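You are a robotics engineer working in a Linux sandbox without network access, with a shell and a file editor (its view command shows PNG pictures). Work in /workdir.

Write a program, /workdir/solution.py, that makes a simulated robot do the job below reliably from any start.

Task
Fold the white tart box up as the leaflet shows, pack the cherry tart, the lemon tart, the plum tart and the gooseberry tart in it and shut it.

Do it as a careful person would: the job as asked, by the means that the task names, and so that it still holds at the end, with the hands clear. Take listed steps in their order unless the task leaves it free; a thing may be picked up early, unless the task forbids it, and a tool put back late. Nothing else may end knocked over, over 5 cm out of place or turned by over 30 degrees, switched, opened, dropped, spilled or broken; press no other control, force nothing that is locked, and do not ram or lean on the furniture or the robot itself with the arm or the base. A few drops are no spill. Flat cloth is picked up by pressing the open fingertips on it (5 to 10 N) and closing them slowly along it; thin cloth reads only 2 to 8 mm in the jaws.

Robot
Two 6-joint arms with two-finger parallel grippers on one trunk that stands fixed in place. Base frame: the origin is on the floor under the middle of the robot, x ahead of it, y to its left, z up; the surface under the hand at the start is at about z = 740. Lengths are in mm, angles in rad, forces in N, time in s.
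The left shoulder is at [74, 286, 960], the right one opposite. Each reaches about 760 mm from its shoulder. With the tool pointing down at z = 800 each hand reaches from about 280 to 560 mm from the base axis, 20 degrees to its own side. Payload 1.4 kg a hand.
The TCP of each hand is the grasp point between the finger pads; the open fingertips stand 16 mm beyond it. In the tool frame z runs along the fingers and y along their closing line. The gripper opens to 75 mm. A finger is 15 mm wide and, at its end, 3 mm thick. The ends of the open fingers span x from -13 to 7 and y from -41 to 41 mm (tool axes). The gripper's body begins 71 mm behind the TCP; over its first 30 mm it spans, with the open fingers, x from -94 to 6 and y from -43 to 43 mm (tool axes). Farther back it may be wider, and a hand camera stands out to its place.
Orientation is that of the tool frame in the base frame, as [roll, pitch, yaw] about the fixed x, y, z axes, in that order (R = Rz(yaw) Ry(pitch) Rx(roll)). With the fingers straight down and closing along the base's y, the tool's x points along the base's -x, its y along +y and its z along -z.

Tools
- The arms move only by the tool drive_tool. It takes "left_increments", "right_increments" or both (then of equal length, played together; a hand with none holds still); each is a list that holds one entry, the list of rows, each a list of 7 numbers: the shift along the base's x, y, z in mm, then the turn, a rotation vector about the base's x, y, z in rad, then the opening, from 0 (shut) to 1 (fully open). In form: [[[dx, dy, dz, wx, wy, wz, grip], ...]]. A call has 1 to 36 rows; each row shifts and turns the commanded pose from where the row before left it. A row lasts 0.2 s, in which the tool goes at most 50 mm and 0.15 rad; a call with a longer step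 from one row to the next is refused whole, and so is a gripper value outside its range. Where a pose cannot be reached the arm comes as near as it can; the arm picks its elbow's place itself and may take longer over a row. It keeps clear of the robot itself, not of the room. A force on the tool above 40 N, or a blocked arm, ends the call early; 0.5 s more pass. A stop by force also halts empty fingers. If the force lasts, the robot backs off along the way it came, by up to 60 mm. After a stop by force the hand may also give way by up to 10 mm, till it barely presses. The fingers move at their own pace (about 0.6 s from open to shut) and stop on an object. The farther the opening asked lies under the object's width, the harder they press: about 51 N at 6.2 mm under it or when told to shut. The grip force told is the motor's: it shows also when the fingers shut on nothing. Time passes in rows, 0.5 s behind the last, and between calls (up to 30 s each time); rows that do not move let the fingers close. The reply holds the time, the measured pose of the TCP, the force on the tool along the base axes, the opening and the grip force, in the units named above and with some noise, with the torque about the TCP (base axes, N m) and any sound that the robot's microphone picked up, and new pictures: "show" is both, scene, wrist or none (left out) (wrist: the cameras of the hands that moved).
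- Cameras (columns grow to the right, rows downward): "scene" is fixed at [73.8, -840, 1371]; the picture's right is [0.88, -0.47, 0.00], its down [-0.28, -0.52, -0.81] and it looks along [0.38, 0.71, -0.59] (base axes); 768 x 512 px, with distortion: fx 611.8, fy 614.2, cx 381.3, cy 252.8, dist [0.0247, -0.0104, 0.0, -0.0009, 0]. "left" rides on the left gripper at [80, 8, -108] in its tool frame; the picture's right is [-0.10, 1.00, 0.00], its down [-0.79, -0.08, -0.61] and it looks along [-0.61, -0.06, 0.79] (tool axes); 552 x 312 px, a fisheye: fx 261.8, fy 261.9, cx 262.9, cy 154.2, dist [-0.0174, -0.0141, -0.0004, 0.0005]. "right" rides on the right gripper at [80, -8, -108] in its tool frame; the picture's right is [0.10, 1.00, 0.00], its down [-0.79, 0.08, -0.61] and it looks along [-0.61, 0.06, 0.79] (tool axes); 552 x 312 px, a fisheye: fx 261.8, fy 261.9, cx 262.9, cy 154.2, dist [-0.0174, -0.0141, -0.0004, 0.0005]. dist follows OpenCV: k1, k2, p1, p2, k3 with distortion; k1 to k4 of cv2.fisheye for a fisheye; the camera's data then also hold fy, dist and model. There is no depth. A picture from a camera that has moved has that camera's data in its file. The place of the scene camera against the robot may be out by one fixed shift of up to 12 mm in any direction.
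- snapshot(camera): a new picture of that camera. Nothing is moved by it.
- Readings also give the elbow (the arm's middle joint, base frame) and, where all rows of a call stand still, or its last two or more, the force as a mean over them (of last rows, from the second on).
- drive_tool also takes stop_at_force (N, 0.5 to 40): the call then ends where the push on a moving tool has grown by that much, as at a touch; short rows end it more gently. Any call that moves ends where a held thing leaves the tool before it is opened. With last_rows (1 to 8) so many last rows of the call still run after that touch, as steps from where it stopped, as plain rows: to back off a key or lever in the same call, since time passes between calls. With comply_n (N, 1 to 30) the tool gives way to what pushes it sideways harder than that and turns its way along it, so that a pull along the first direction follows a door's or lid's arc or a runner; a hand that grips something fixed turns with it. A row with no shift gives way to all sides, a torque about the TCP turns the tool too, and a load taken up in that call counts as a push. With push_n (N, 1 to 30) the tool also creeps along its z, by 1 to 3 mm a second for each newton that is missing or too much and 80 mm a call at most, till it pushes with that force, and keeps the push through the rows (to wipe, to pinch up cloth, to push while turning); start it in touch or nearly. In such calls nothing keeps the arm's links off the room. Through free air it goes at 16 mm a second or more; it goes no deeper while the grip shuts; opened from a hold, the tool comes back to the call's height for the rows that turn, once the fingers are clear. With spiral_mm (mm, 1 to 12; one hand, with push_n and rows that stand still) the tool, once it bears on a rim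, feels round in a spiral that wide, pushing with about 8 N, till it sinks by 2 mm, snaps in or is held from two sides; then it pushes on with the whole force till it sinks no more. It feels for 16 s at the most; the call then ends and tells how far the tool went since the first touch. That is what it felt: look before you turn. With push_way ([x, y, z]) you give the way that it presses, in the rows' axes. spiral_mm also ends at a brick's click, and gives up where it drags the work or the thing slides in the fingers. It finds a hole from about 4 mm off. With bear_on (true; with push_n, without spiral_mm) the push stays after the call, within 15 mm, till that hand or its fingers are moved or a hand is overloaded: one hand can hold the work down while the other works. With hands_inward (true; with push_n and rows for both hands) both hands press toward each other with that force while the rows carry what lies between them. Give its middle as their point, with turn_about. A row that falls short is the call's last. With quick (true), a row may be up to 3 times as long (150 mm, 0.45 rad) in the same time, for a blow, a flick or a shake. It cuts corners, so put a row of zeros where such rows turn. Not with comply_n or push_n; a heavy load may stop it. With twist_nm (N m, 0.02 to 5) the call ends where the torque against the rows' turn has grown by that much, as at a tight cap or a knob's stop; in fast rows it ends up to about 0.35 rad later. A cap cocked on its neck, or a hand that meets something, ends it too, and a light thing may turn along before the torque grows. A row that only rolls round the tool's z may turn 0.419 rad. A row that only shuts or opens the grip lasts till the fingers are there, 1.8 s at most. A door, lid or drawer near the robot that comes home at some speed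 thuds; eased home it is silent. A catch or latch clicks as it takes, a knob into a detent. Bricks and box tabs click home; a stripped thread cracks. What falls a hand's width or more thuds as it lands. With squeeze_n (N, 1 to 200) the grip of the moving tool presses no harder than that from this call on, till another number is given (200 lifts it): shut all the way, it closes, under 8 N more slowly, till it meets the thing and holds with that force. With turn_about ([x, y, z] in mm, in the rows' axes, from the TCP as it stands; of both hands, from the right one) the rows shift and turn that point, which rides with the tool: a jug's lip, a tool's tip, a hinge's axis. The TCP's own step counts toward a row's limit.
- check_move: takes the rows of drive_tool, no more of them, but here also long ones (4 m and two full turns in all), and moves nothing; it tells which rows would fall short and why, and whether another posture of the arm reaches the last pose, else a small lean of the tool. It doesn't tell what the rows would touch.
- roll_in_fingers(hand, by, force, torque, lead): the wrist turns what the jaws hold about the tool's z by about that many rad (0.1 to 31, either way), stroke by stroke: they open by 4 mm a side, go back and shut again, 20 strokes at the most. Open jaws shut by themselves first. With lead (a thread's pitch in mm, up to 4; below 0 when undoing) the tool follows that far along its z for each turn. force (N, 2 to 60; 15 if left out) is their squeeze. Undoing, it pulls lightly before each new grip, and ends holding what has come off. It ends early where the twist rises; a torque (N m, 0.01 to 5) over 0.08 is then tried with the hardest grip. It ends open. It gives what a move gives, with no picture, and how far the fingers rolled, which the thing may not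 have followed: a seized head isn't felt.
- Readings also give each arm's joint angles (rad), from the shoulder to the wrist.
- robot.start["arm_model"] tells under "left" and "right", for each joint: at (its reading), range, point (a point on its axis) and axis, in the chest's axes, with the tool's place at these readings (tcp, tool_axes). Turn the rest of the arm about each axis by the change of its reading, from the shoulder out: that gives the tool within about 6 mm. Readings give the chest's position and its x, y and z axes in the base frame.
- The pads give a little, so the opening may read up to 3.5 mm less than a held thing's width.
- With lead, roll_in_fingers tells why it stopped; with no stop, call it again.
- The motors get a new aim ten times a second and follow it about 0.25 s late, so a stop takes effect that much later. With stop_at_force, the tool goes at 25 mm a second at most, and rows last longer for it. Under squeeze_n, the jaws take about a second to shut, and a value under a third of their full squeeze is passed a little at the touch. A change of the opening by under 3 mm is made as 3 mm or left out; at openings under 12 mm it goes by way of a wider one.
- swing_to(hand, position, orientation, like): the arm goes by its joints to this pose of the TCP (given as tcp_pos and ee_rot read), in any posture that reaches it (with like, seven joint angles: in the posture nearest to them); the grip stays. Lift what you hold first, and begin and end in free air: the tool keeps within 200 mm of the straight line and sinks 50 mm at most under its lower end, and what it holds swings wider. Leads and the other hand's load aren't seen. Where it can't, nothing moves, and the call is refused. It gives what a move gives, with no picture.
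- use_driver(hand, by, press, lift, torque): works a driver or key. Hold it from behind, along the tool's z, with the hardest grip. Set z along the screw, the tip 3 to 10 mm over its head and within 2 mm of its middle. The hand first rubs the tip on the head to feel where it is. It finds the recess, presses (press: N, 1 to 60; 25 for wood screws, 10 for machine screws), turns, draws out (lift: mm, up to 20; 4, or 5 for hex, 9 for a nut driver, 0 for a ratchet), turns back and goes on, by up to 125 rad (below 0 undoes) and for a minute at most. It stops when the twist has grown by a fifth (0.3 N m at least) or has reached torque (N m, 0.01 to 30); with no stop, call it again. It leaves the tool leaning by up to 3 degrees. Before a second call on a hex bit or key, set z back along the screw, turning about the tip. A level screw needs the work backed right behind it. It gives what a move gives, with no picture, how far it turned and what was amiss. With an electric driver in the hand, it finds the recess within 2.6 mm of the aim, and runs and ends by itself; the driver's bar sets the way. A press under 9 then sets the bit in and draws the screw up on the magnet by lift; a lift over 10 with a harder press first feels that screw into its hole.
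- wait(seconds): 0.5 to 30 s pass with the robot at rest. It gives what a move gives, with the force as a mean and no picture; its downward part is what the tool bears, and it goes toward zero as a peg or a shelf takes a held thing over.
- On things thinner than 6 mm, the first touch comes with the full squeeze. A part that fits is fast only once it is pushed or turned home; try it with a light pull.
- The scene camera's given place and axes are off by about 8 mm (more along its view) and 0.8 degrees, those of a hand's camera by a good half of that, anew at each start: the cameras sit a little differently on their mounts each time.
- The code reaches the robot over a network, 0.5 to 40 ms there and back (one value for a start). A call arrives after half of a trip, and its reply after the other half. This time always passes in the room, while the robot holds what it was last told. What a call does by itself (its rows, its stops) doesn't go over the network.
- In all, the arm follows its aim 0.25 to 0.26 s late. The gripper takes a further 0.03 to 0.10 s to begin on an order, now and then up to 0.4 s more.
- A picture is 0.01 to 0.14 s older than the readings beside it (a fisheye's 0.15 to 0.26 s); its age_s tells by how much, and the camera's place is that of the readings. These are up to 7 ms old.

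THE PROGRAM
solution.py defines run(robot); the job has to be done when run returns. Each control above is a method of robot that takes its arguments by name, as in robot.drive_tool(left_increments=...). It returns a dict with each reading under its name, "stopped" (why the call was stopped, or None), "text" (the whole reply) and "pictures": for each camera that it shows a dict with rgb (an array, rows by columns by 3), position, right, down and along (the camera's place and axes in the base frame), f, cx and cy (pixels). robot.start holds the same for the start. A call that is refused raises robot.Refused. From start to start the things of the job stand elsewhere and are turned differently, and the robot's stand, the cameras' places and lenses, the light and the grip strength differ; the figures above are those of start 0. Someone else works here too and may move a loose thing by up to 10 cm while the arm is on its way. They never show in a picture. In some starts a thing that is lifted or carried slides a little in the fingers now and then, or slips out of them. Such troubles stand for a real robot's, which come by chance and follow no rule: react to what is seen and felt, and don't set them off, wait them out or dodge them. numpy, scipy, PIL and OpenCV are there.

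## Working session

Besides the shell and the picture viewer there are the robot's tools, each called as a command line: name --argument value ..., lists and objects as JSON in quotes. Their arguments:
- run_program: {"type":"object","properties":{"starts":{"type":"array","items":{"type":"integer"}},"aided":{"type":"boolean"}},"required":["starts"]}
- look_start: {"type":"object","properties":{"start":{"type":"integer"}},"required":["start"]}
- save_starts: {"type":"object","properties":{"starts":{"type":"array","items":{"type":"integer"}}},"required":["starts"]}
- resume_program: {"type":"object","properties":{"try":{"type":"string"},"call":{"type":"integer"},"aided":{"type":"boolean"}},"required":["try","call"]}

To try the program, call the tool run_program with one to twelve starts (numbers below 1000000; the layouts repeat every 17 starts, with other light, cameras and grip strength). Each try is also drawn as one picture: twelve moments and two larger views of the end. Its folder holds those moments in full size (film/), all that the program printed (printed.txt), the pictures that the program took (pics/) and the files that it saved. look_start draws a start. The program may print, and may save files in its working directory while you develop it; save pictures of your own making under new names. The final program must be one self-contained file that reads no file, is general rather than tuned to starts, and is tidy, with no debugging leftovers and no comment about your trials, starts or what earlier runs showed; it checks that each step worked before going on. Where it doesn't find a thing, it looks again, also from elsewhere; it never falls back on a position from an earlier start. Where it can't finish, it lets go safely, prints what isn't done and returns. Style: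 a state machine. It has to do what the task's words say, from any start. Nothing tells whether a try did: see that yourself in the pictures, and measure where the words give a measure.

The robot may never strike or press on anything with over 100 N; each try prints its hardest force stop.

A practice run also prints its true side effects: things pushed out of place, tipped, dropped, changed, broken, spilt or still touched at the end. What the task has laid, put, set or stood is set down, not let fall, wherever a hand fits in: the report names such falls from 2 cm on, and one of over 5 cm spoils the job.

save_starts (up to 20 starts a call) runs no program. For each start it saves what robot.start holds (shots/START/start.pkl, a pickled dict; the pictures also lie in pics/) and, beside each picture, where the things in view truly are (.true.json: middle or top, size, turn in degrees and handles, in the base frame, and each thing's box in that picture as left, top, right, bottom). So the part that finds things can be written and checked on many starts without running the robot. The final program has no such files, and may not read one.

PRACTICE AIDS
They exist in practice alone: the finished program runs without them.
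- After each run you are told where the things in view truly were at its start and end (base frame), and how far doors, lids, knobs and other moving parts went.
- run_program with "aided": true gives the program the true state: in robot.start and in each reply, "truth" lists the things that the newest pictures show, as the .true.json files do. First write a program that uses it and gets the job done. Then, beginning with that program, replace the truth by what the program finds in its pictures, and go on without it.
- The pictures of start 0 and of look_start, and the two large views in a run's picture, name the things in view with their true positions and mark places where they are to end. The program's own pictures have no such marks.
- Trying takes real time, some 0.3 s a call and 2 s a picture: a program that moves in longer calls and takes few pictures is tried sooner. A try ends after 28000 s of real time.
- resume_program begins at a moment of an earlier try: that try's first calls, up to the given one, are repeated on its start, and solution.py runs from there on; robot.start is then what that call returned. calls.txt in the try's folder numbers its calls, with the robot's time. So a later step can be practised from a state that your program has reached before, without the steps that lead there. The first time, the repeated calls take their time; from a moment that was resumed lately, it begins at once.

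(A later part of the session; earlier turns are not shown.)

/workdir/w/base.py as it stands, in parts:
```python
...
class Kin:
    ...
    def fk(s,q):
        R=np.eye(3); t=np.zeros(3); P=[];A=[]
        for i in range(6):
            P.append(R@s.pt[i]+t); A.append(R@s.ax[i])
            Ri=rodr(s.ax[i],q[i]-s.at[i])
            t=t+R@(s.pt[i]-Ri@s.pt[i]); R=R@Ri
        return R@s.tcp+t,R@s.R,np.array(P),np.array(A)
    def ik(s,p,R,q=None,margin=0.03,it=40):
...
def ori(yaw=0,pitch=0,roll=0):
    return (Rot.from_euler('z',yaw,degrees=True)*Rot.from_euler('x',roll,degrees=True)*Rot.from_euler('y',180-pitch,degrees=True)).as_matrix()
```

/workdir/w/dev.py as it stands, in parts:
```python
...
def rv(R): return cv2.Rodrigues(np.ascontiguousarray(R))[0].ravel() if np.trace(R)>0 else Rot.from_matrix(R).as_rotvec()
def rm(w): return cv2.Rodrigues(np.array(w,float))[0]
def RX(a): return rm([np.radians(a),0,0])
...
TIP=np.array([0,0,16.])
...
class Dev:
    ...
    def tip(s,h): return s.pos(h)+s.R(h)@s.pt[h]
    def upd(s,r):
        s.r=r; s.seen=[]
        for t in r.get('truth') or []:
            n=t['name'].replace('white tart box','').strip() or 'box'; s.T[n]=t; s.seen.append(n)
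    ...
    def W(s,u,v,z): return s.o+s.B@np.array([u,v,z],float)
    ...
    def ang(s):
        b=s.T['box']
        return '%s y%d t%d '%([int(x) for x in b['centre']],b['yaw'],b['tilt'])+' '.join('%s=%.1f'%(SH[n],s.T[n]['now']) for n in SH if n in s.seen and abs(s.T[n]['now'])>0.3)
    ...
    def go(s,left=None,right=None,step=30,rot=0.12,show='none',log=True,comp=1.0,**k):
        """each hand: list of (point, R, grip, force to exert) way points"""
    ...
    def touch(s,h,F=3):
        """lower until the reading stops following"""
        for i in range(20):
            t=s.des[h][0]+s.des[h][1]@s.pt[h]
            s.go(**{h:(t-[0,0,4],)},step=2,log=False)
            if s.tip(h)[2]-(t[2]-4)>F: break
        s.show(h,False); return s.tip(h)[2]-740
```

resume_program --try "017_start14" --call 22 --aided true

```text
start 14: the program ran to its end; ended at 29 s after 26 calls; force stops 0; side effects: gk carton is still touched; gk carton flap is still touched; picture: runs/020_start14/film.png
truly, at the start (base frame, mm): white tart box middle [415.0, 49.0, 741.0], turned 170.0 degrees; cherry tart middle [439.0, 442.0, 750.0], turned 147.0 degrees; white tart box inside top [414.0, 47.0, 743.0], turned 170.0 degrees; lemon tart middle [543.0, 374.0, 750.0], turned -117.0 degrees; plum tart middle [332.0, -359.0, 750.0], turned -134.0 degrees; gooseberry tart middle [640.0, -308.0, 750.0], turned 64.0 degrees; white tart box right front ear middle [330.0, 179.0, 741.0], turned to -0.0 degrees (shut 90.0, open 0.0); white tart box wall top middle [440.0, 187.0, 741.0], turned to -0.0 degrees (shut 90.0, open 0.0); white tart box front wall middle [435.0, 159.0, 741.0], turned to -0.0 degrees (shut 90.0, open 0.0); white tart box inner wall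 middle [445.0, 215.0, 741.0], turned to -0.0 degrees (shut 90.0, open 0.0); white tart box right lid wing middle [279.0, -153.0, 741.0], turned to 0.0 degrees (shut 90.0, open 0.0); white tart box right side middle [309.0, 68.0, 741.0], turned to -0.0 degrees (shut 90.0, open 0.0); white tart box right back ear middle [289.0, -42.0, 741.0], turned to 0.0 degrees (shut 90.0, open 0.0); white tart box lid middle [375.0, -167.0, 741.0], turned to 0.0 degrees (shut 90.0, open 0.0); white tart box back wall middle [394.0, -62.0, 741.0], turned to -0.0 degrees (shut 90.0, open 0.0); white tart box lid flap middle [356.0, -268.0, 741.0], turned to 0.0 degrees (shut 90.0, open 0.0)
truly, at the end (base frame, mm): white tart box middle [415.0, 49.0, 741.0], turned 170.0 degrees; cherry tart middle [439.0, 442.0, 750.0], turned 147.0 degrees; white tart box inside top [415.0, 47.0, 743.0], turned 170.0 degrees; plum tart middle [332.0, -359.0, 750.0], turned -134.0 degrees; gooseberry tart middle [640.0, -308.0, 750.0], turned 64.0 degrees; white tart box lid flap middle [367.0, -214.0, 880.0], turned to 3.0 degrees (shut 90.0, open 0.0); white tart box back wall middle [395.0, -62.0, 745.0], turned to 8.8 degrees (shut 90.0, open 0.0); white tart box right side middle [309.0, 68.0, 742.0], turned to 0.0 degrees (shut 90.0, open 0.0); white tart box left side middle [520.0, 29.0, 741.0], turned to 0.0 degrees (shut 90.0, open 0.0); white tart box lid middle [380.0, -143.0, 807.0], turned to 36.1 degrees (shut 90.0, open 0.0); white tart box right back ear middle [290.0, -42.0, 741.0], turned to 0.0 degrees (shut 90.0, open 0.0); white tart box left back ear middle [500.0, -81.0, 741.0], turned to 0.0 degrees (shut 90.0, open 0.0); white tart box front wall middle [435.0, 159.0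, 742.0], turned to -0.0 degrees (shut 90.0, open 0.0); white tart box left lid wing middle [475.0, -163.0, 809.0], turned to 0.0 degrees (shut 90.0, open 0.0); white tart box right lid wing middle [284.0, -128.0, 809.0], turned to -0.0 degrees (shut 90.0, open 0.0); white tart box wall top middle [440.0, 187.0, 742.0], turned to -0.0 degrees (shut 90.0, open 0.0)
truly, parts that move: white tart box right front ear turns from 90 (shut) to 0 (open) degrees: -0 at the start, -0 to -0 on the way, -0 at the end; white tart box wall top turns from 90 (shut) to 0 (open) degrees: -0 at the start, -0 to -0 on the way, -0 at the end; white tart box front wall turns from 90 (shut) to 0 (open) degrees: -0 at the start, -0 to -0 on the way, -0 at the end; white tart box inner wall turns from 90 (shut) to 0 (open) degrees: -0 at the start, -0 to -0 on the way, -0 at the end; white tart box right lid wing turns from 90 (shut) to 0 (open) degrees: 0 at the start, 0 to 0 on the way, -0 at the end; white tart box right side turns from 90 (shut) to 0 (open) degrees: -0 at the start, -0 to -0 on the way, 0 at the end; white tart box right back ear turns from 90 (shut) to 0 (open) degrees: 0 at the start, 0 to 0 on the way, 0 at the end; white tart box lid turns from 90 (shut) to 0 (open) degrees: 0 at the start, 0 to 36.1 on the way, 36.1 at the end
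#24 r [  -0.2 -338.7   -0.6] e [-0.2 -0.7 -0.1] F [-0.2 -4.2  3.8] 
26 19.2 [   0.3 -338.2   11.8] [-0.2 -4.2 -1.6] [   0.  -341.5   13.4] slip -1.7 [415, 49, 741] y170 t0 BW=1.3 LID=1.7
28 20.0 [   0.4 -338.3   11.8] [-0.1 -4.1 -1.2] [   0.  -341.5   13.4] slip -1.5 [415, 49, 741] y170 t0 BW=1.3 LID=1.7
30 20.8 [   0.5 -338.4   11.9] [-0.1 -4.  -1. ] [   0.  -341.5   13.4] slip -1.4 [415, 49, 741] y170 t0 BW=1.3 LID=1.7
32 21.6 [   0.6 -338.5   12. ] [-0.1 -4.  -1. ] [   0.  -341.5   13.4] slip -1.3 [415, 49, 741] y170 t0 BW=1.3 LID=1.7
34 22.5 [   0.7 -336.7   31.3] [-0.1 -4.1 -1.7] [   0.  -339.8   32.7] slip -1.2 [415, 49, 741] y170 t0 BW=3.6 LID=4.2
36 23.5 [   0.7 -333.1   51.8] [-0.  -4.  -1.4] [   0.  -336.2   53.3] slip -1.0 [415, 49, 741] y170 t0 BW=6.1 LID=6.8 FL=0.5
38 24.5 [   0.9 -327.3   71.5] [-0.1 -3.9 -0.7] [   0.  -331.1   72.5] slip -0.0 [415, 49, 741] y170 t0 BW=8.0 LID=9.8 FL=1.3
40 25.5 [   1.  -321.6   89.1] [-0.1 -4.  -1.1] [   0.  -324.7   90.6] slip -0.4 [415, 49, 741] y170 t0 BW=9.9 LID=12.6 FL=2.2
42 26.3 [   1.2 -313.5  106.4] [ 0.  -3.9 -1.3] [   0.  -317.1  107.7] slip 0.4 [415, 49, 741] y170 t0 BW=11.8 LID=15.3 FL=2.9
44 27.2 [   1.1 -303.7  123.3] [ 0.1 -3.7 -1.5] [   0.  -307.2  124.5] slip 0.7 [415, 49, 741] y170 t0 BW=11.8 LID=20.7 FL=3.0
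46 28.2 [   1.4 -291.5  139.7] [-0.  -3.5 -0.8] [   0.  -294.8  141. ] slip 0.9 [415, 49, 741] y170 t0 BW=11.1 LID=27.3 FL=3.0
48 29.2 [   1.3 -276.5  154.5] [ 0.1 -3.1  1.7] [   0.  -279.5  156.3] slip 0.7 [415, 49, 741] y170 t0 BW=8.8 LID=36.1 FL=3.0
```

```bash
cd /workdir; python3 - <<'E'
import pickle,re,collections
P=pickle.load(open('runs/016_start10/probe.pkl','rb'))
c=collections.Counter()
ex={}
for p in P:
    t=re.sub(r'-?\d+\.\d+','#',p['text'])[:230]; k=(p['Pb'] is None,t); c[k]+=1; ex[k]=p['text']
for k,n in c.most_common(14): print(n,k[0],ex[k][:330].replace('\n',' | '))
E
```

```text
758 False left hand would fall short: row 2 (row 2: the arm would meet the other arm; short by 175.0 mm and 0.82 rad; another posture of the arm reaches the last pose)
487 False right hand would fall short: row 2 (row 2: the arm would meet the other arm; short by 194.0 mm and 0.454 rad; another posture of the arm reaches the last pose)
479 False every row is in reach
455 True every row is in reach
298 True left hand would fall short: row 1 (row 1: the arm would meet the robot's body; short by 81.0 mm and 0.489 rad; no clear posture reaches the last pose from here)
142 True left hand would fall short: row 1 (row 1: the arm would meet the robot's body; short by 41.0 mm and 0.07 rad; no clear posture reaches the last pose from here; it does with the tool turned by [0.07, 0.244, -0.017] rad about the base axes)
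134 True right hand would fall short: row 1 (row 1: the arm would meet the robot's body; short by 99.0 mm and 0.192 rad; no clear posture reaches the last pose from here)
87 True right hand would fall short: row 1 (row 1: the arm would meet the robot's body; short by 86.0 mm and 0.157 rad; no clear posture reaches the last pose from here; it does with the tool turned by [-0.489, 0.0, -0.192] rad about the base axes)
28 False left hand would fall short: row 2 (row 2: the arm would meet the other arm; short by 86.0 mm and 0.297 rad; another posture of the arm reaches the last pose) | right hand would fall short: row 1, 2 (row 1: the arm would meet the robot's body; short by 68.0 mm and 0.279 rad; no clear posture reaches the last pose from here; it does
21 False left hand would fall short: row 2 (row 2: the arm would meet the other arm; short by 246.0 mm and 0.785 rad; no clear posture reaches the last pose from here; it does with the tool turned by [-0.052, 0.244, 0.035] rad about the base axes)
19 False right hand would fall short: row 2 (row 2: the arm would meet the other arm; short by 169.0 mm and 0.227 rad; no clear posture reaches the last pose from here; it does with the tool turned by [0.087, 0.244, 0.017] rad about the base axes)
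16 False left hand would fall short: row 1, 2 (row 1: the arm would meet the robot's body; short by 23.0 mm and 0.035 rad; no clear posture reaches the last pose from here; it does with the tool turned by [-0.175, 0.14, -0.122] rad about the base axes) | right hand would fall short: row 2 (row 2: the arm would meet the other arm; short by 
16 False left hand would fall short: row 2 (row 2: the arm would meet the robot's body; short by 85.0 mm and 0.227 rad; no clear posture reaches the last pose from here; it does with the tool turned by [-0.244, 0.262, -0.384] rad about the base axes)
12 False left hand would fall short: row 1, 2 (row 1: the arm would meet the robot's body; short by 9.0 mm and 0.052 rad; no clear posture reaches the last pose from here; it does with the tool turned by [0.175, 0.192, -0.017] rad about the base axes)
```

```bash
cd /workdir; cat > w/fitc.py <<'E'
import sys; sys.path.insert(0,'/workdir/w')
from dev import *
import re
st=pickle.load(open('/workdir/shots/10/start.pkl','rb')); K={h:Kin(st,h) for h in H}
P=pickle.load(open('runs/016_start10/probe.pkl','rb'))
def frames(h,p,R):
    q0=np.array(st[h+'_joint angles'])[Kin.J]
    q,e=K[h].ik(p,R,q0,margin=0); 
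    _,_,Pj,A=K[h].fk(q); return p,R,Pj,A,e
def stop(p,h,T):
    p0,R0=p['start'][h]; ls=[l for l in p['text'].split('\n') if l.startswith(h)]
    if not ls: return T,None
    m=re.search(r'would meet the (other arm|robot\'s body); short by ([\d.]+) mm and ([\d.]+) rad',ls[0])
    if not m: return None,'x'
    L=np.linalg.norm(T[0]-p0); f=1-float(m[2])/L; a=rv(T[1]@R0.T)
    return (p0+f*(T[0]-p0),rm(a*f)@R0),(m[1],f,1-float(m[3])/np.linalg.norm(a),L)
D=[]
for p in P:
    a=p['a']; b='left' if a=='right' else 'right'
    Sa,wa=stop(p,a,p['Pa'])
    if Sa is None: continue
    if p['Pb'] is None: D.append(dict(kind='body',g=p['g'],h=a,A=frames(a,*Sa),w=wa)); continue
    Sb,wb=stop(p,b,p['Pb'])
    if Sb is None or wa is not None or (wb and wb[0]!='other arm'): continue
    D.append(dict(kind='arm',g=p['g'],h=a,A=frames(a,*Sa),B=frames(b,*Sb),w=wb))
pickle.dump(D,open('w/coll.pkl','wb'))
w=np.array([d['w'][1:] for d in D if d['w']]); np.set_printoptions(precision=3); print(len(D),w[:12],np.abs(w[:,0]-w[:,1]).mean())
for g in (0,1):
    x=np.array([np.linalg.norm(d['A'][0]-d['B'][0]) for d in D if d['kind']=='arm' and d['w'] and d['g']==g]); print(g,np.percentile(x,[0,5,25,50,75,95]))
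    x=np.array([np.linalg.norm(d['A'][0]-d['B'][0]) for d in D if d['kind']=='arm' and not d['w'] and d['g']==g]); print(g,np.percentile(x,[0,5,25,50,75,95]))
d=D[0]['A']; print((d[2]-d[0])@d[1]); print(d[3]@d[1])
E
python3 w/fitc.py
```

```text
2899 [[  0.991   1.    337.511]
 [  0.582   0.584 282.571]
 [  0.749   0.761 255.444]
 [  0.829   0.833 526.966]
 [  0.313   0.311 368.464]
 [  0.802   0.772 389.773]
 [  0.96    0.955 252.175]
 [  0.729   0.715 405.455]
 [  0.881   0.879 351.578]
 [  0.977   0.967 355.117]
 [  0.826   0.83  402.614]
 [  0.832   0.856 477.211]] 0.007635556482579206
0 [  4.174  43.713  80.036 121.082 164.052 211.558]
0 [12.852 21.848 39.32  58.051 76.953 99.612]
1 [ 19.188  46.44   82.856 121.798 170.515 231.108]
1 [ 11.914  20.121  41.545  62.689  80.977 113.681]
[[ 293.076   16.006 -104.455]
 [ 272.506    5.26  -143.627]
 [ 163.534  -58.193 -375.602]
 [ -44.018  -19.537 -237.637]
 [ -83.472    0.171 -166.312]
 [ -43.974    0.028 -130.973]]
[[-0.014 -0.265 -0.964]
 [ 0.003  0.964 -0.265]
 [ 0.003  0.964 -0.265]
 [ 0.003  0.964 -0.265]
 [ 1.    -0.003  0.   ]
 [-0.    -0.     1.   ]]
```

```bash
cd /workdir; cat > w/fitc2.py <<'E'
import sys; sys.path.insert(0,'/workdir/w')
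from dev import *
D=pickle.load(open('w/coll.pkl','rb'))
def fr(F):
    p,R,P,A,e=F
    def mk(x,z): z=z/np.linalg.norm(z); x=x-z*(x@z); x/=np.linalg.norm(x); return np.array([x,np.cross(z,x),z]).T
    return [(p,R),(P[5],mk(A[4],A[5])),(P[3],mk(A[3],A[4])),(P[3],mk(A[3],P[3]-P[2]))]
A=[d for d in D if d['kind']=='arm' and d['A'][4]<1 and d['B'][4]<1]
def pack(k): f=[fr(d[k]) for d in A]; return np.array([[x[0] for x in g] for g in f]),np.array([[x[1] for x in g] for g in f])
ta,Ra=pack('A'); tb,Rb=pack('B'); y=np.array([d['w'] is not None for d in A]); g=np.array([d['g'] for d in A])
ma=np.array([1 if d['h']=='left' else -1 for d in A])
# link, x,y,z, r, finger side
S=[(0,-3,0,0,10,1),(0,-3,0,0,10,-1),(0,-10,8,-40,15,1),(0,-10,-8,-40,15,-1),(0,-15,25,-85,30,0),(0,-15,-25,-85,30,0),(0,-75,25,-85,30,0),(0,-75,-25,-85,30,0),(0,-44,0,-130,40,0),(0,80,0,-115,30,0),(0,30,0,-125,20,0),
   (1,0,0,-30,40,0),(1,-40,0,-35,40,0),(2,0,0,0,45,0),(2,0,0,60,45,0),(3,0,0,-80,45,0),(3,0,0,-160,45,0)]
S=np.array(S,float); L=S[:,0].astype(int); C=S[:,1:4].copy(); r=S[:,4].copy(); fs=S[:,5]
def world(t,R,m):
    c=C[None]+np.zeros((len(g),1,1)); c[:,:,1]+=g[:,None]*fs*37.5
    c[:,L==0,1]*=m[:,None]
    return t[:,L]+np.einsum('nkij,nkj->nki',R[:,L],c)
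mC=np.zeros_like(C); vC=mC+0; mr=r*0; vr=r*0; n=np.arange(len(g))
for it in range(2500):
    a=world(ta,Ra,ma); b=world(tb,Rb,-ma); dd=a[:,:,None]-b[:,None]; dist=np.linalg.norm(dd,axis=3); s=dist-r[:,None]-r[None]
    T=max(0.7,8*(1-it/1500)); w=np.exp(-(s-s.min((1,2),keepdims=True))/T); w/=w.sum((1,2),keepdims=True); v=(w*s).sum((1,2))
    e=np.where(y,v,np.minimum(v,0)); ge=np.clip(e,-5,5)
    u=dd/dist[...,None]*(w*ge[:,None,None])[...,None]
    ga=np.einsum('nkij,nki->nkj',Ra[:,L],u.sum(2)); gb=-np.einsum('nkij,nki->nkj',Rb[:,L],u.sum(1))
    ga[:,L==0,1]*=ma[:,None]; gb[:,L==0,1]*=-ma[:,None]
    gC=(ga+gb).sum(0); gr=-((w.sum(2)+w.sum(1))*ge[:,None]).sum(0)
    lr=0.8*(1-it/2600)
    mC=0.9*mC+0.1*gC; vC=0.99*vC+0.01*gC**2; mr=0.9*mr+0.1*gr; vr=0.99*vr+0.01*gr**2
    C-=lr*mC/(np.sqrt(vC)+5); r-=lr*mr/(np.sqrt(vr)+5)
    if it%500==0: print(it,np.percentile(v[y],[1,10,50,90,99]),np.percentile(v[~y],[0,1,10]))
print(np.percentile(v[y],[1,10,50,90,99]),np.percentile(v[~y],[0,1,10]))
print(np.c_[L,C,r,fs,(w.sum(2)+w.sum(1))[y].sum(0)])
E
time python3 w/fitc2.py
```

```text
0 [-46.4 -28.6  -1.2  25.7  46.1] [-49.5 -45.9 -32.5]
500 [-15.7  -6.    0.2   7.7  15.2] [-30.  -13.3  -2.8]
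1000 [-15.5  -5.9   0.    7.2  13.7] [-24.  -13.4  -2.1]
1500 [-15.3  -5.5  -0.    7.1  13.8] [-22.3 -12.6  -1.8]
2000 [-15.3  -5.5  -0.    7.1  13.9] [-22.3 -12.6  -1.8]
[-15.3  -5.5  -0.    7.1  13.9] [-22.3 -12.6  -1.8]
[[   0.   -93.2   11.1  -63.3    7.6    1.   104.6]
 [   0.   -37.3  -71.2   39.8   12.1   -1.    80.3]
 [   0.   -65.   -36.   -29.9    3.5    1.    34.1]
 [   0.     8.1  -32.4  -58.3    7.3   -1.    82.6]
 [   0.   -54.3   -8.5  -47.3    5.5    0.    41.6]
 [   0.   -30.1  -45.8  -92.4    5.1    0.    80.6]
 [   0.   -94.4  -11.4 -105.2    7.6    0.   141.7]
 [   0.   -85.   -53.8  -74.1    7.6    0.   207.3]
 [   0.   -43.3   -1.3 -163.7   34.     0.   179.6]
 [   0.    94.3    3.3 -124.1   11.7    0.    82.8]
 [   0.    25.9  -10.7 -116.3    2.4    0.    32.5]
 [   1.    -4.2   46.1   33.8    5.5    0.    47.9]
 [   1.   -72.3    9.4  -34.8   26.9    0.   673.3]
 [   2.    -1.1   -1.5   -1.4   52.     0.   204.9]
 [   2.    -1.4  -69.8   67.5   34.7    0.   571.6]
 [   3.    -2.9    4.4  -17.3   50.     0.    22.6]
 [   3.   -14.    15.1 -168.8   21.1    0.     0. ]]
real	1m56.172s
user	1m53.563s
sys	0m2.562s
```

```bash
cd /workdir; sed -i 's/c\[:,L==0,1\]\*=m\[:,None\]/pass/; s/ga\[:,L==0,1\]\*=ma\[:,None\]; gb\[:,L==0,1\]\*=-ma\[:,None\]/pass/' w/fitc2.py; (python3 w/fitc2.py > w/fitc2.out 2>&1 &)
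cat > solution.py <<'E'
import sys; sys.path.insert(0,'/workdir/w')
from dev import *
def run(robot):
    d=Dev(robot,('017_start14',22)); W=d.W; B=d.B
    RL=B@ori(-90,40)
    d.go(left=[(W(0,-40,20),None,1),(W(0,-205,25),RL,1),(W(0,-205,12),RL,1)]); z=d.touch('left'); d.go(left=(W(0,-205,z),RL,1,[0,0,-20]))
    RR=B@RX(8)@ori(0,0,0); z=-0.5
    for N in (5,8,11,14):
        d.go(right=[(W(0,-352,10),RR,1),(W(0,-348,z),RR,1,[0,0,-2]),(W(0,-338,z),RR,1,[0,0,-2]),(W(0,-338,z),RR,1,B@[0,N,-2.5])],step=4)
        for A in ((10,),(20,),(30,),(45,)):
            wp=[]
            for a in np.radians(A):
                n=np.array([0,np.sin(a),np.cos(a)]); e=np.array([0,np.cos(a),-np.sin(a)])
                wp.append((W(*(np.array([0,-295,z])-43*e)),RR,1,B@(N*e+min(3,a*14)*n)))
            d.go(right=wp,show='scene',step=10)
            if d.T['lid flap']['now']<3: break
        else: break
        d.go(right=[(W(0,-352,30),RR,1)],log=False)
    d.go(right=[(W(0,-352,40),RR,1)],show='scene')
E
```

```text
(no output)
```

resume_program --try "017_start14" --call 22 --aided true

```text
start 14: the program ran to its end; ended at 39 s after 30 calls; force stops 0; side effects: gk carton lid is still touched; picture: runs/021_start14/film.png
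truly, at the start (base frame, mm): white tart box middle [415.0, 49.0, 741.0], turned 170.0 degrees; cherry tart middle [439.0, 442.0, 750.0], turned 147.0 degrees; white tart box inside top [414.0, 47.0, 743.0], turned 170.0 degrees; lemon tart middle [543.0, 374.0, 750.0], turned -117.0 degrees; plum tart middle [332.0, -359.0, 750.0], turned -134.0 degrees; gooseberry tart middle [640.0, -308.0, 750.0], turned 64.0 degrees; white tart box right front ear middle [330.0, 179.0, 741.0], turned to -0.0 degrees (shut 90.0, open 0.0); white tart box wall top middle [440.0, 187.0, 741.0], turned to -0.0 degrees (shut 90.0, open 0.0); white tart box front wall middle [435.0, 159.0, 741.0], turned to -0.0 degrees (shut 90.0, open 0.0); white tart box inner wall middle [445.0, 215.0, 741.0], turned to -0.0 degrees (shut 90.0, open 0.0); white tart box right lid wing middle [279.0, -153.0, 741.0], turned to 0.0 degrees (shut 90.0, open 0.0); white tart box right side middle [309.0, 68.0, 741.0], turned to -0.0 degrees (shut 90.0, open 0.0); white tart box right back ear middle [289.0, -42.0, 741.0], turned to 0.0 degrees (shut 90.0, open 0.0); white tart box lid middle [375.0, -167.0, 741.0], turned to 0.0 degrees (shut 90.0, open 0.0); white tart box back wall middle [394.0, -62.0, 741.0], turned to -0.0 degrees (shut 90.0, open 0.0); white tart box lid flap middle [356.0, -268.0, 741.0], turned to 0.0 degrees (shut 90.0, open 0.0)
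truly, at the end (base frame, mm): white tart box middle [415.0, 48.0, 742.0], turned 170.0 degrees; white tart box inside top [415.0, 46.0, 743.0], turned 170.0 degrees; lemon tart middle [543.0, 374.0, 750.0], turned -117.0 degrees; plum tart middle [332.0, -359.0, 750.0], turned -134.0 degrees; gooseberry tart middle [640.0, -308.0, 750.0], turned 64.0 degrees; white tart box lid middle [376.0, -168.0, 741.0], turned to 0.0 degrees (shut 90.0, open 0.0); white tart box lid flap middle [358.0, -268.0, 746.0], turned to 12.6 degrees (shut 90.0, open 0.0); white tart box back wall middle [395.0, -63.0, 741.0], turned to -0.0 degrees (shut 90.0, open 0.0); white tart box right lid wing middle [280.0, -154.0, 741.0], turned to 0.0 degrees (shut 90.0, open 0.0); white tart box left lid wing middle [471.0, -188.0, 742.0], turned to 0.1 degrees (shut 90.0, open 0.0); white tart box right back ear middle [290.0, -43.0, 742.0], turned to 0.0 degrees (shut 90.0, open 0.0); white tart box left back ear middle [500.0, -81.0, 742.0], turned to 0.0 degrees (shut 90.0, open 0.0); white tart box right side middle [310.0, 67.0, 742.0], turned to 0.0 degrees (shut 90.0, open 0.0); white tart box left side middle [521.0, 29.0, 742.0], turned to 0.0 degrees (shut 90.0, open 0.0); white tart box front wall middle [435.0, 158.0, 742.0], turned to 0.0 degrees (shut 90.0, open 0.0); white tart box right front ear middle [330.0, 178.0, 742.0], turned to 0.0 degrees (shut 90.0, open 0.0)
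truly, parts that move: white tart box right front ear turns from 90 (shut) to 0 (open) degrees: -0 at the start, -0 to -0 on the way, 0 at the end; white tart box wall top turns from 90 (shut) to 0 (open) degrees: -0 at the start, -0 to -0 on the way, -0 at the end; white tart box front wall turns from 90 (shut) to 0 (open) degrees: -0 at the start, -0 to -0 on the way, 0 at the end; white tart box inner wall turns from 90 (shut) to 0 (open) degrees: -0 at the start, -0 to -0 on the way, -0 at the end; white tart box right lid wing turns from 90 (shut) to 0 (open) degrees: 0 at the start, 0 to 0 on the way, 0 at the end; white tart box right side turns from 90 (shut) to 0 (open) degrees: -0 at the start, -0 to -0 on the way, 0 at the end; white tart box right back ear turns from 90 (shut) to 0 (open) degrees: 0 at the start, 0 to 0 on the way, 0 at the end; white tart box lid turns from 90 (shut) to 0 (open) degrees: 0 at the start, 0 to 0 on the way, 0 at the end
#24 l [  -0.6 -204.1   12.4] e [-0.6  0.9  0.4] F [0.3 0.4 0.6] 
#28 l [   1.2 -205.7   10.4] e [ 1.2 -0.7  6.4] F [0.2 0.6 1.1] 
#30 l [  -1.  -199.8    4.7] e [-1.   5.2 -5.7] F [ 1.1 -1.  15.3] 
#32 r [  -0.1 -338.8   -0.5] e [-0.1 -0.8 -0. ] F [-0.3 -5.2  3.6] 
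#34 r [   0.2 -338.4    7. ] e [ 0.2 -1.1  0. ] F [-0.3 -5.7 -3.1] [415, 47, 742] y170 t0 FL=8.8
#36 r [   0.1 -337.2   12.1] e [ 0.1 -1.8 -2.1] F [-0.3 -6.1 -4.8] [415, 47, 742] y170 t0 FL=14.9
#38 r [   5.4 -311.8   23.3] e [ 5.4 20.5  2.3] F [-0.2 -2.3 -1.7] [415, 48, 742] y170 t0 
#42 r [  -3.5 -338.1   -0.4] e [-3.5 -0.1  0.1] F [-0.5 -8.   3.7] 
#44 r [  -3.1 -337.8    5.1] e [-3.1 -0.5 -1.8] F [-0.6 -8.3 -3.7] [415, 48, 742] y170 t0 FL=6.4
#46 r [  -3.2 -336.6   10.5] e [-3.2 -1.2 -3.7] F [-0.6 -8.6 -4. ] [415, 48, 742] y170 t0 FL=13.5
#48 r [  -3.  -334.7   15.6] e [-3.  -2.5 -5.4] F [-0.7 -8.6 -4. ] [415, 48, 742] y170 t0 FL=20.8
#50 r [  -3.1 -329.8   25.5] e [-3.1 -4.4 -4.4] F [-0.4 -8.2 -1.3] [415, 48, 742] y170 t0 FL=36.0
#52 r [  -3.3 -350.2   37.4] e [-3.3  1.8 -2.6] F [-0.1  0.7 -3.1] [415, 48, 742] y170 t0 FL=12.6
```

```bash
cd /workdir; python3 - <<'E'
import json
T=json.load(open(f'shots/0/pics/000_scene.true.json'))['things']
for t in T:
    if 'box ' in t['name']: print({k:v for k,v in t.items() if k not in('box',)})
E
cat w/fitc2.out
cat > solution.py <<'E'
import sys; sys.path.insert(0,'/workdir/w')
from dev import *
def run(robot):
    d=Dev(robot,('021_start14',50)); W=d.W; B=d.B
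    RR=B@RX(8)@ori(0,0,0); z=-0.5; N=8
    for A in ((55,),(65,),(75,)):
        wp=[]
        for a in np.radians(A):
            n=np.array([0,np.sin(a),np.cos(a)]); e=np.array([0,np.cos(a),-np.sin(a)])
            wp.append((W(*(np.array([0,-296,z])-43*e)),RR,1,B@(N*e+2*n)))
        d.go(right=wp,show='scene',step=10)
    t=d.L(d.tip('right'))
    d.go(right=[(W(*t),RR,1),(W(*(t+[0,-15,15])),RR,1)],show='scene')
    d.go(left=[(W(0,-205,10),None,1),(W(0,-205,40),None,1),(W(0,100,100),None,1)])
    d.pt['right']=TIP.copy()
    def pose(a,r,g,F=0):
        e=np.array([0,np.cos(np.radians(a)),-np.sin(np.radians(a))])
        return (W(*(np.array([0,-299,1.5])-r*e)),B@RX(90-a)@ori(0,0,0),g,[0,0,-F])
    d.go(right=[pose(55,70,0.4),pose(55,15,0.4)],show='both')
    d.go(right=pose(55,15,0),squeeze_n=20); d.go(right=pose(55,15,0,3),show='both')
    for a in (75,90,105,115,125):
        d.go(right=pose(a,15,0,3),show='scene')
        d.go(right=[pose(a-25,15,0,3)],show='scene')
        d.go(right=[pose(a-25,15,0.4)]);d.go(right=[pose(a-25,15,0.4)],show='scene')
        d.go(right=[pose(a-25,15,0)],log=False)
E
```

```text
{'name': 'white tart box inside', 'top': [400.0, -37.0, 743.0], 'size': [136.0, 136.0], 'yaw': 166.0}
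{'name': 'white tart box right side', 'centre': [296.0, -10.0, 741.0], 'moves': 'turns', 'axis': [0.23, 0.97, 0.0], 'pivot': [321.0, -16.0, 741.0], 'now': -0.0, 'shut_open': [90.0, 0.0]}
{'name': 'white tart box right front ear', 'centre': [322.0, 99.0, 741.0], 'handles': [[332.0, 121.0, 741.0]], 'moves': 'turns', 'axis': [0.97, -0.23, 0.0], 'pivot': [315.0, 71.0, 741.0], 'now': -0.0, 'shut_open': [90.0, 0.0]}
{'name': 'white tart box lid', 'centre': [349.0, -248.0, 741.0], 'moves': 'turns', 'axis': [-0.97, 0.23, 0.0], 'pivot': [368.0, -169.0, 741.0], 'now': 0.0, 'shut_open': [90.0, 0.0]}
{'name': 'white tart box right lid wing', 'centre': [254.0, -229.0, 741.0], 'handles': [[236.0, -237.0, 741.0]], 'moves': 'turns', 'axis': [0.23, 0.97, 0.0], 'pivot': [274.0, -230.0, 741.0], 'now': 0.0, 'shut_open': [90.0, 0.0]}
{'name': 'white tart box front wall', 'centre': [426.0, 74.0, 741.0], 'moves': 'turns', 'axis': [0.97, -0.23, 0.0], 'pivot': [420.0, 49.0, 741.0], 'now': -0.0, 'shut_open': [90.0, 0.0]}
{'name': 'white tart box back wall', 'centre': [374.0, -144.0, 741.0], 'moves': 'turns', 'axis': [-0.97, 0.23, 0.0], 'pivot': [380.0, -119.0, 741.0], 'now': -0.0, 'shut_open': [90.0, 0.0]}
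{'name': 'white tart box wall top', 'centre': [433.0, 102.0, 741.0], 'moves': 'turns', 'axis': [0.97, -0.23, 0.0], 'pivot': [432.0, 99.0, 741.0], 'now': -0.0, 'shut_open': [90.0, 0.0]}
{'name': 'white tart box right back ear', 'centre': [270.0, -119.0, 741.0], 'handles': [[269.0, -141.0, 741.0]], 'moves': 'turns', 'axis': [-0.97, 0.23, 0.0], 'pivot': [276.0, -91.0, 741.0], 'now': 0.0, 'shut_open': [90.0, 0.0]}
{'name': 'white tart box left lid wing', 'centre': [442.0, -274.0, 741.0], 'handles': [[454.0, -289.0, 741.0]], 'moves': 'turns', 'axis': [-0.23, -0.97, 0.0], 'pivot': [424.0, -266.0, 741.0], 'now': 0.0, 'shut_open': [90.0, 0.0]}
{'name': 'white tart box inner wall', 'centre': [440.0, 130.0, 741.0], 'handles': [[444.0, 147.0, 741.0]], 'moves': 'turns', 'axis': [0.97, -0.23, 0.0], 'pivot': [434.0, 106.0, 741.0], 'now': -0.0, 'shut_open': [90.0, 0.0]}
0 [-46.4 -28.6  -1.2  25.7  46.1] [-49.5 -45.9 -32.5]
500 [-11.2  -5.6   0.3   6.1  13.9] [-23.4 -11.7  -3.1]
1000 [-10.6  -5.4   0.4   6.2  14. ] [-21.8 -11.5  -2.2]
1500 [-10.1  -5.2   0.3   6.1  14.3] [-22.2 -10.5  -2. ]
2000 [-10.1  -5.2   0.3   6.1  14.3] [-22.2 -10.5  -2. ]
[-10.1  -5.2   0.3   6.1  14.3] [-22.2 -10.5  -2. ]
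[[   0.     3.1   58.4  -46.4    6.1    1.    43. ]
 [   0.   -87.   -25.6  -65.2   10.1   -1.   169.6]
 [   0.   -86.4   29.9  -60.8    6.2    1.    79.3]
 [   0.    10.3  -32.2  -71.1    9.4   -1.    72.2]
 [   0.   -68.    47.9  -91.9    4.1    0.    60.2]
 [   0.   -37.1  -51.3 -100.     5.3    0.    75.8]
 [   0.   -97.6   24.   -92.7    5.3    0.    84.7]
 [   0.   -84.4  -41.6  -94.2    7.5    0.   124.4]
 [   0.   -43.2    0.2 -158.3   33.2    0.   198.8]
 [   0.    89.2    0.3 -120.9   10.2    0.    77.8]
 [   0.    29.4    2.3 -135.5    6.8    0.    33.9]
 [   1.   -84.7   14.5   -6.5    6.7    0.   204.7]
 [   1.   -72.8   12.4  -43.4   25.1    0.   502.6]
 [   2.    -1.1   -0.6   -2.4   52.3    0.   232.8]
 [   2.     1.6  -71.3   66.2   36.5    0.   619.1]
 [   3.    -7.6  -12.7  -45.8   30.6    0.     9. ]
 [   3.    -9.    18.9 -167.1   22.8    0.     0. ]]
```

resume_program --try "021_start14" --call 50 --aided true

```text
start 14: the program ran to its end; ended at 87 s after 66 calls; force stops 0; side effects: none; picture: runs/022_start14/film.png
truly, at the start (base frame, mm): white tart box middle [415.0, 49.0, 741.0], turned 170.0 degrees; cherry tart middle [439.0, 442.0, 750.0], turned 147.0 degrees; white tart box inside top [414.0, 47.0, 743.0], turned 170.0 degrees; lemon tart middle [543.0, 374.0, 750.0], turned -117.0 degrees; plum tart middle [332.0, -359.0, 750.0], turned -134.0 degrees; gooseberry tart middle [640.0, -308.0, 750.0], turned 64.0 degrees; white tart box right front ear middle [330.0, 179.0, 741.0], turned to -0.0 degrees (shut 90.0, open 0.0); white tart box wall top middle [440.0, 187.0, 741.0], turned to -0.0 degrees (shut 90.0, open 0.0); white tart box front wall middle [435.0, 159.0, 741.0], turned to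 -0.0 degrees (shut 90.0, open 0.0); white tart box inner wall middle [445.0, 215.0, 741.0], turned to -0.0 degrees (shut 90.0, open 0.0); white tart box right lid wing middle [279.0, -153.0, 741.0], turned to 0.0 degrees (shut 90.0, open 0.0); white tart box right side middle [309.0, 68.0, 741.0], turned to -0.0 degrees (shut 90.0, open 0.0); white tart box right back ear middle [289.0, -42.0, 741.0], turned to 0.0 degrees (shut 90.0, open 0.0); white tart box lid middle [375.0, -167.0, 741.0], turned to 0.0 degrees (shut 90.0, open 0.0); white tart box back wall middle [394.0, -62.0, 741.0], turned to -0.0 degrees (shut 90.0, open 0.0); white tart box lid flap middle [356.0, -268.0, 741.0], turned to 0.0 degrees (shut 90.0, open 0.0)
truly, at the end (base frame, mm): white tart box middle [415.0, 47.0, 742.0], turned 170.0 degrees; cherry tart middle [439.0, 442.0, 750.0], turned 147.0 degrees; white tart box inside top [415.0, 45.0, 743.0], turned 170.0 degrees; plum tart middle [332.0, -359.0, 750.0], turned -134.0 degrees; gooseberry tart middle [640.0, -308.0, 750.0], turned 64.0 degrees; white tart box lid flap middle [358.0, -269.0, 745.0], turned to 10.4 degrees (shut 90.0, open 0.0); white tart box lid middle [376.0, -169.0, 741.0], turned to 0.0 degrees (shut 90.0, open 0.0); white tart box front wall middle [435.0, 157.0, 742.0], turned to 0.1 degrees (shut 90.0, open 0.0); white tart box wall top middle [440.0, 186.0, 742.0], turned to 0.0 degrees (shut 90.0, open 0.0); white tart box left lid wing middle [471.0, -189.0, 742.0], turned to 0.1 degrees (shut 90.0, open 0.0); white tart box inner wall middle [445.0, 214.0, 742.0], turned to 0.0 degrees (shut 90.0, open 0.0); white tart box right lid wing middle [280.0, -155.0, 742.0], turned to 0.0 degrees (shut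 90.0, open 0.0); white tart box right front ear middle [330.0, 177.0, 742.0], turned to 0.1 degrees (shut 90.0, open 0.0); white tart box left front ear middle [540.0, 139.0, 742.0], turned to 0.1 degrees (shut 90.0, open 0.0); white tart box back wall middle [395.0, -64.0, 742.0], turned to -0.0 degrees (shut 90.0, open 0.0); white tart box right side middle [310.0, 66.0, 742.0], turned to -0.0 degrees (shut 90.0, open 0.0)
truly, parts that move: white tart box right front ear turns from 90 (shut) to 0 (open) degrees: -0 at the start, -0 to 0.1 on the way, 0.1 at the end; white tart box wall top turns from 90 (shut) to 0 (open) degrees: -0 at the start, -0 to -0 on the way, 0 at the end; white tart box front wall turns from 90 (shut) to 0 (open) degrees: -0 at the start, -0 to 0.1 on the way, 0.1 at the end; white tart box inner wall turns from 90 (shut) to 0 (open) degrees: -0 at the start, -0 to -0 on the way, 0 at the end; white tart box right lid wing turns from 90 (shut) to 0 (open) degrees: 0 at the start, 0 to 0 on the way, 0 at the end; white tart box right side turns from 90 (shut) to 0 (open) degrees: -0 at the start, -0 to -0 on the way, -0 at the end; white tart box right back ear turns from 90 (shut) to 0 (open) degrees: 0 at the start, 0 to 0 on the way, 0 at the end; white tart box lid turns from 90 (shut) to 0 (open) degrees: 0 at the start, -0.6 to 0 on the way, 0 at the end
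-5.9 -5.3] F [-0.5 -7.2 -0.1] [415, 48, 742] y170 t0 FL=43.3
#54 r [  -3.1 -323.3   32.9] e [-3.1 -9.2 -5.6] F [-0.3 -6.7  0.2] [415, 48, 742] y170 t0 FL=49.6
#56 r [  -3.4 -319.6   35.7] e [ -3.4 -12.5  -5.4] F [-0.3 -6.   1.2] [415, 48, 742] y170 t0 FL=56.2
#58 r [  -5.4 -335.2   49.2] e [-2.1 -0.6 -1.5] F [-0.2 -0.2 -2.5] [415, 48, 742] y170 t0 FL=25.3
#60 l [-0.1 98.8 97.5] e [-0.1 -1.2 -2.5] F [ 0.1 -1.  -2.4] 
#62 r [  -1.  -309.3   14.8] e [-1.  -1.7  1. ] F [-0.1 -2.2  2.8] [416, 57, 742] y170 t0 FL=2.1
#64 r [  -4.  -306.8   10.8] e [-4.   0.8 -3. ] F [-0.  -0.1 -0.1] 
#66 r [  -4.4 -307.4    8.7] e [-4.4  0.2 -5.1] F [0.1 0.1 2.2] [417, 58, 742] y170 t0 FL=12.7
#68 r [   2.2 -306.7   11. ] e [ 2.2 -3.9 -5. ] F [ 0.4 -0.2  1. ] [417, 57, 742] y170 t0 FL=13.9
#70 r [  -0.3 -311.1    8.3] e [-0.3 -2.5 -4.7] F [-0.2  0.8  0.2] [417, 57, 742] y170 t0 FL=9.6
#72 r [  -0.5 -304.9   15.6] e [-0.5  3.8  2.6] F [0.  0.3 1.6] 
#74 r [  -0.4 -305.    15.5] e [-0.4  3.7  2.5] F [0.  0.3 1.6] [416, 54, 742] y170 t0 LID=-0.6 FL=0.5
#78 r [   1.5 -300.    11.8] e [ 1.5 -1.  -4.7] F [0.3 0.1 0.9] [417, 54, 742] y170 t0 FL=11.2
#80 r [  -3.2 -310.6    7.7] e [-3.2 -5.2 -7.4] F [-0.2 -0.2 -0.3] [417, 54, 742] y170 t0 FL=11.1
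#82 r [  -4.  -303.9   11.2] e [-4.   1.5 -3.9] F [ 0.1  0.7 -0.5] 
#84 r [  -4.  -303.9   11.2] e [-4.   1.5 -3.9] F [ 0.1  0.7 -0.5] [415, 47, 742] y170 t0 LID=-0.4 FL=0.4
#88 r [   2.1 -291.8   11.2] e [ 2.1  3.3 -4.8] F [0.2 0.4 0.5] [415, 47, 742] y170 t0 FL=10.4
#90 r [  -4.1 -305.    10.8] e [-4.1 -3.4 -5.5] F [-0.5  0.2 -2.3] [415, 47, 742] y170 t0 FL=10.4
#92 r [  -3.7 -303.3   12.8] e [-3.7 -1.7 -3.4] F [-0.3  0.3 -3. ] 
#94 r [  -3.4 -303.2   12.9] e [-3.4 -1.6 -3.3] F [-0.3  0.3 -3. ] [415, 47, 742] y170 t0 FL=10.4
#98 r [   2.1 -287.8    7.4] e [ 2.1  4.9 -7.7] F [ 0.2  0.2 -0.7] [415, 47, 742] y170 t0 FL=10.4
#100 r [  -2.9 -300.4    9.8] e [-2.9 -1.4 -6.7] F [-0.4 -0.  -2.1] [415, 47, 742] y170 t0 FL=10.4
#102 r [  -2.1 -300.    12.9] e [-2.1 -1.  -3.6] F [-0.2  0.  -3.3] 
#104 r [  -2.1 -300.    12.9] e [-2.1 -1.  -3.6] F [-0.2  0.  -3.3] [415, 47, 742] y170 t0 FL=10.4
#108 r [   3.7 -284.2    4.7] e [ 3.7  6.2 -9.1] F [-0.2 -0.5 -1.8] [415, 47, 742] y170 t0 FL=10.4
#110 r [  -1.4 -297.2    9.4] e [-1.4 -0.8 -6.8] F [-0.2 -0.4 -1.2] [415, 47, 742] y170 t0 FL=10.4
#112 r [  -0.3 -297.1   13.5] e [-0.3 -0.7 -2.7] F [ 0.  -0.2 -2.1] 
#114 r [  -0.2 -297.    13.6] e [-0.2 -0.6 -2.6] F [ 0.  -0.3 -2.4] [415, 47, 742] y170 t0 FL=10.4
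```

```bash
cd /workdir; cat > solution.py <<'E'
import sys; sys.path.insert(0,'/workdir/w')
from dev import *
def run(robot):
    d=Dev(robot,('022_start14',58)); W=d.W; B=d.B
    RR=B@RX(30)@ori(0,0,0)
    d.pt['right']=TIP.copy()
    d.go(right=[(W(0,-365,50),RR,0),(W(0,-360,7),RR,0)],log=False)
    def pose(a,r=32):
        a=np.radians(a); n=np.array([0,np.sin(a),np.cos(a)]); e=np.array([0,np.cos(a),-np.sin(a)])
        p=np.array([0,-299,1.5])-r*e-5*n; p[2]=max(p[2],7)
        return (W(*p),RR,0,B@(4*n))
    lo=20
    for a in (70,90,110,130,150,170):
        d.go(right=[pose(x) for x in range(lo,a+1,10)],show='scene',step=10)
        d.go(right=[pose(x)[:3] for x in range(a,19,-20)]+[(W(0,-350,8),RR,0)],show='scene',step=20,log=False)
        print('   rest',d.ang())
    robot.wait(seconds=20); d.upd(robot.snapshot(camera='scene')); print(d.ang())
E
```

```text
(no output)
```

resume_program --try "022_start14" --call 58 --aided true

```text
start 14: the program ran to its end; ended at 96 s after 28 calls; force stops 0; side effects: gk carton lid is still touched; picture: runs/023_start14/film.png
truly, at the start (base frame, mm): white tart box middle [415.0, 49.0, 741.0], turned 170.0 degrees; cherry tart middle [439.0, 442.0, 750.0], turned 147.0 degrees; white tart box inside top [414.0, 47.0, 743.0], turned 170.0 degrees; lemon tart middle [543.0, 374.0, 750.0], turned -117.0 degrees; plum tart middle [332.0, -359.0, 750.0], turned -134.0 degrees; gooseberry tart middle [640.0, -308.0, 750.0], turned 64.0 degrees; white tart box right front ear middle [330.0, 179.0, 741.0], turned to -0.0 degrees (shut 90.0, open 0.0); white tart box wall top middle [440.0, 187.0, 741.0], turned to -0.0 degrees (shut 90.0, open 0.0); white tart box front wall middle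 [435.0, 159.0, 741.0], turned to -0.0 degrees (shut 90.0, open 0.0); white tart box inner wall middle [445.0, 215.0, 741.0], turned to -0.0 degrees (shut 90.0, open 0.0); white tart box right lid wing middle [279.0, -153.0, 741.0], turned to 0.0 degrees (shut 90.0, open 0.0); white tart box right side middle [309.0, 68.0, 741.0], turned to -0.0 degrees (shut 90.0, open 0.0); white tart box right back ear middle [289.0, -42.0, 741.0], turned to 0.0 degrees (shut 90.0, open 0.0); white tart box lid middle [375.0, -167.0, 741.0], turned to 0.0 degrees (shut 90.0, open 0.0); white tart box back wall middle [394.0, -62.0, 741.0], turned to -0.0 degrees (shut 90.0, open 0.0); white tart box lid flap middle [356.0, -268.0, 741.0], turned to 0.0 degrees (shut 90.0, open 0.0)
truly, at the end (base frame, mm): white tart box middle [415.0, 48.0, 742.0], turned 170.0 degrees; cherry tart middle [439.0, 442.0, 750.0], turned 147.0 degrees; white tart box inside top [415.0, 46.0, 743.0], turned 170.0 degrees; plum tart middle [332.0, -359.0, 750.0], turned -134.0 degrees; gooseberry tart middle [640.0, -308.0, 750.0], turned 64.0 degrees; white tart box lid middle [376.0, -168.0, 741.0], turned to 0.0 degrees (shut 90.0, open 0.0); white tart box lid flap middle [361.0, -249.0, 763.0], turned to 87.8 degrees (shut 90.0, open 0.0); white tart box back wall middle [395.0, -63.0, 741.0], turned to -0.0 degrees (shut 90.0, open 0.0); white tart box right lid wing middle [280.0, -154.0, 742.0], turned to 0.0 degrees (shut 90.0, open 0.0); white tart box left lid wing middle [471.0, -188.0, 742.0], turned to 0.1 degrees (shut 90.0, open 0.0); white tart box right back ear middle [290.0, -43.0, 742.0], turned to -0.0 degrees (shut 90.0, open 0.0); white tart box left back ear middle [500.0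, -81.0, 742.0], turned to 0.0 degrees (shut 90.0, open 0.0); white tart box right side middle [310.0, 67.0, 742.0], turned to -0.0 degrees (shut 90.0, open 0.0); white tart box left side middle [521.0, 29.0, 741.0], turned to 0.0 degrees (shut 90.0, open 0.0); white tart box front wall middle [435.0, 158.0, 742.0], turned to -0.0 degrees (shut 90.0, open 0.0); white tart box right front ear middle [330.0, 178.0, 742.0], turned to -0.0 degrees (shut 90.0, open 0.0)
truly, parts that move: white tart box right front ear turns from 90 (shut) to 0 (open) degrees: -0 at the start, -0 to -0 on the way, -0 at the end; white tart box wall top turns from 90 (shut) to 0 (open) degrees: -0 at the start, -0 to -0 on the way, -0 at the end; white tart box front wall turns from 90 (shut) to 0 (open) degrees: -0 at the start, -0 to -0 on the way, -0 at the end; white tart box inner wall turns from 90 (shut) to 0 (open) degrees: -0 at the start, -0 to -0 on the way, -0 at the end; white tart box right lid wing turns from 90 (shut) to 0 (open) degrees: 0 at the start, 0 to 0 on the way, 0 at the end; white tart box right side turns from 90 (shut) to 0 (open) degrees: -0 at the start, -0 to -0 on the way, -0 at the end; white tart box right back ear turns from 90 (shut) to 0 (open) degrees: 0 at the start, 0 to 0 on the way, -0 at the end; white tart box lid turns from 90 (shut) to 0 (open) degrees: 0 at the start, 0 to 0 on the way, 0 at the end
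#62 r [  -5.3 -311.1   34.3] e [-5.3  3.5  4.4] F [-0.3 -4.2  1.4] [415, 48, 742] y170 t0 FL=73.5
   rest [415, 48, 742] y170 t0 FL=35.0
#66 r [  -0.9 -300.7   31.9] e [-0.9  3.3 -1.6] F [ 0.3 -2.8 -0.9] [415, 48, 742] y170 t0 FL=90.7
   rest [415, 48, 742] y170 t0 FL=44.0
#70 r [  -3.6 -291.2   30.7] e [-3.6  1.5 -2.5] F [ 0.3 -3.7  2.4] [415, 48, 742] y170 t0 FL=108.6
   rest [415, 48, 742] y170 t0 FL=54.7
#74 r [  -3.1 -280.3   29. ] e [-3.1  1.9 -0.3] F [ 0.3 -3.6  4.9] [415, 48, 742] y170 t0 FL=127.5
   rest [415, 48, 742] y170 t0 FL=65.0
#78 r [  -3.2 -270.9   21.3] e [-3.2  2.9 -0.5] F [ 0.3 -1.7  4.9] [415, 48, 742] y170 t0 FL=148.0
   rest [415, 48, 742] y170 t0 FL=76.3
#82 r [  -4.1 -265.     9.9] e [-4.1  3.4 -2.1] F [-0.2  0.8  2.8] [415, 48, 742] y170 t0 FL=169.4
   rest [415, 48, 742] y170 t0 FL=87.8
[415, 48, 742] y170 t0 FL=87.8
```

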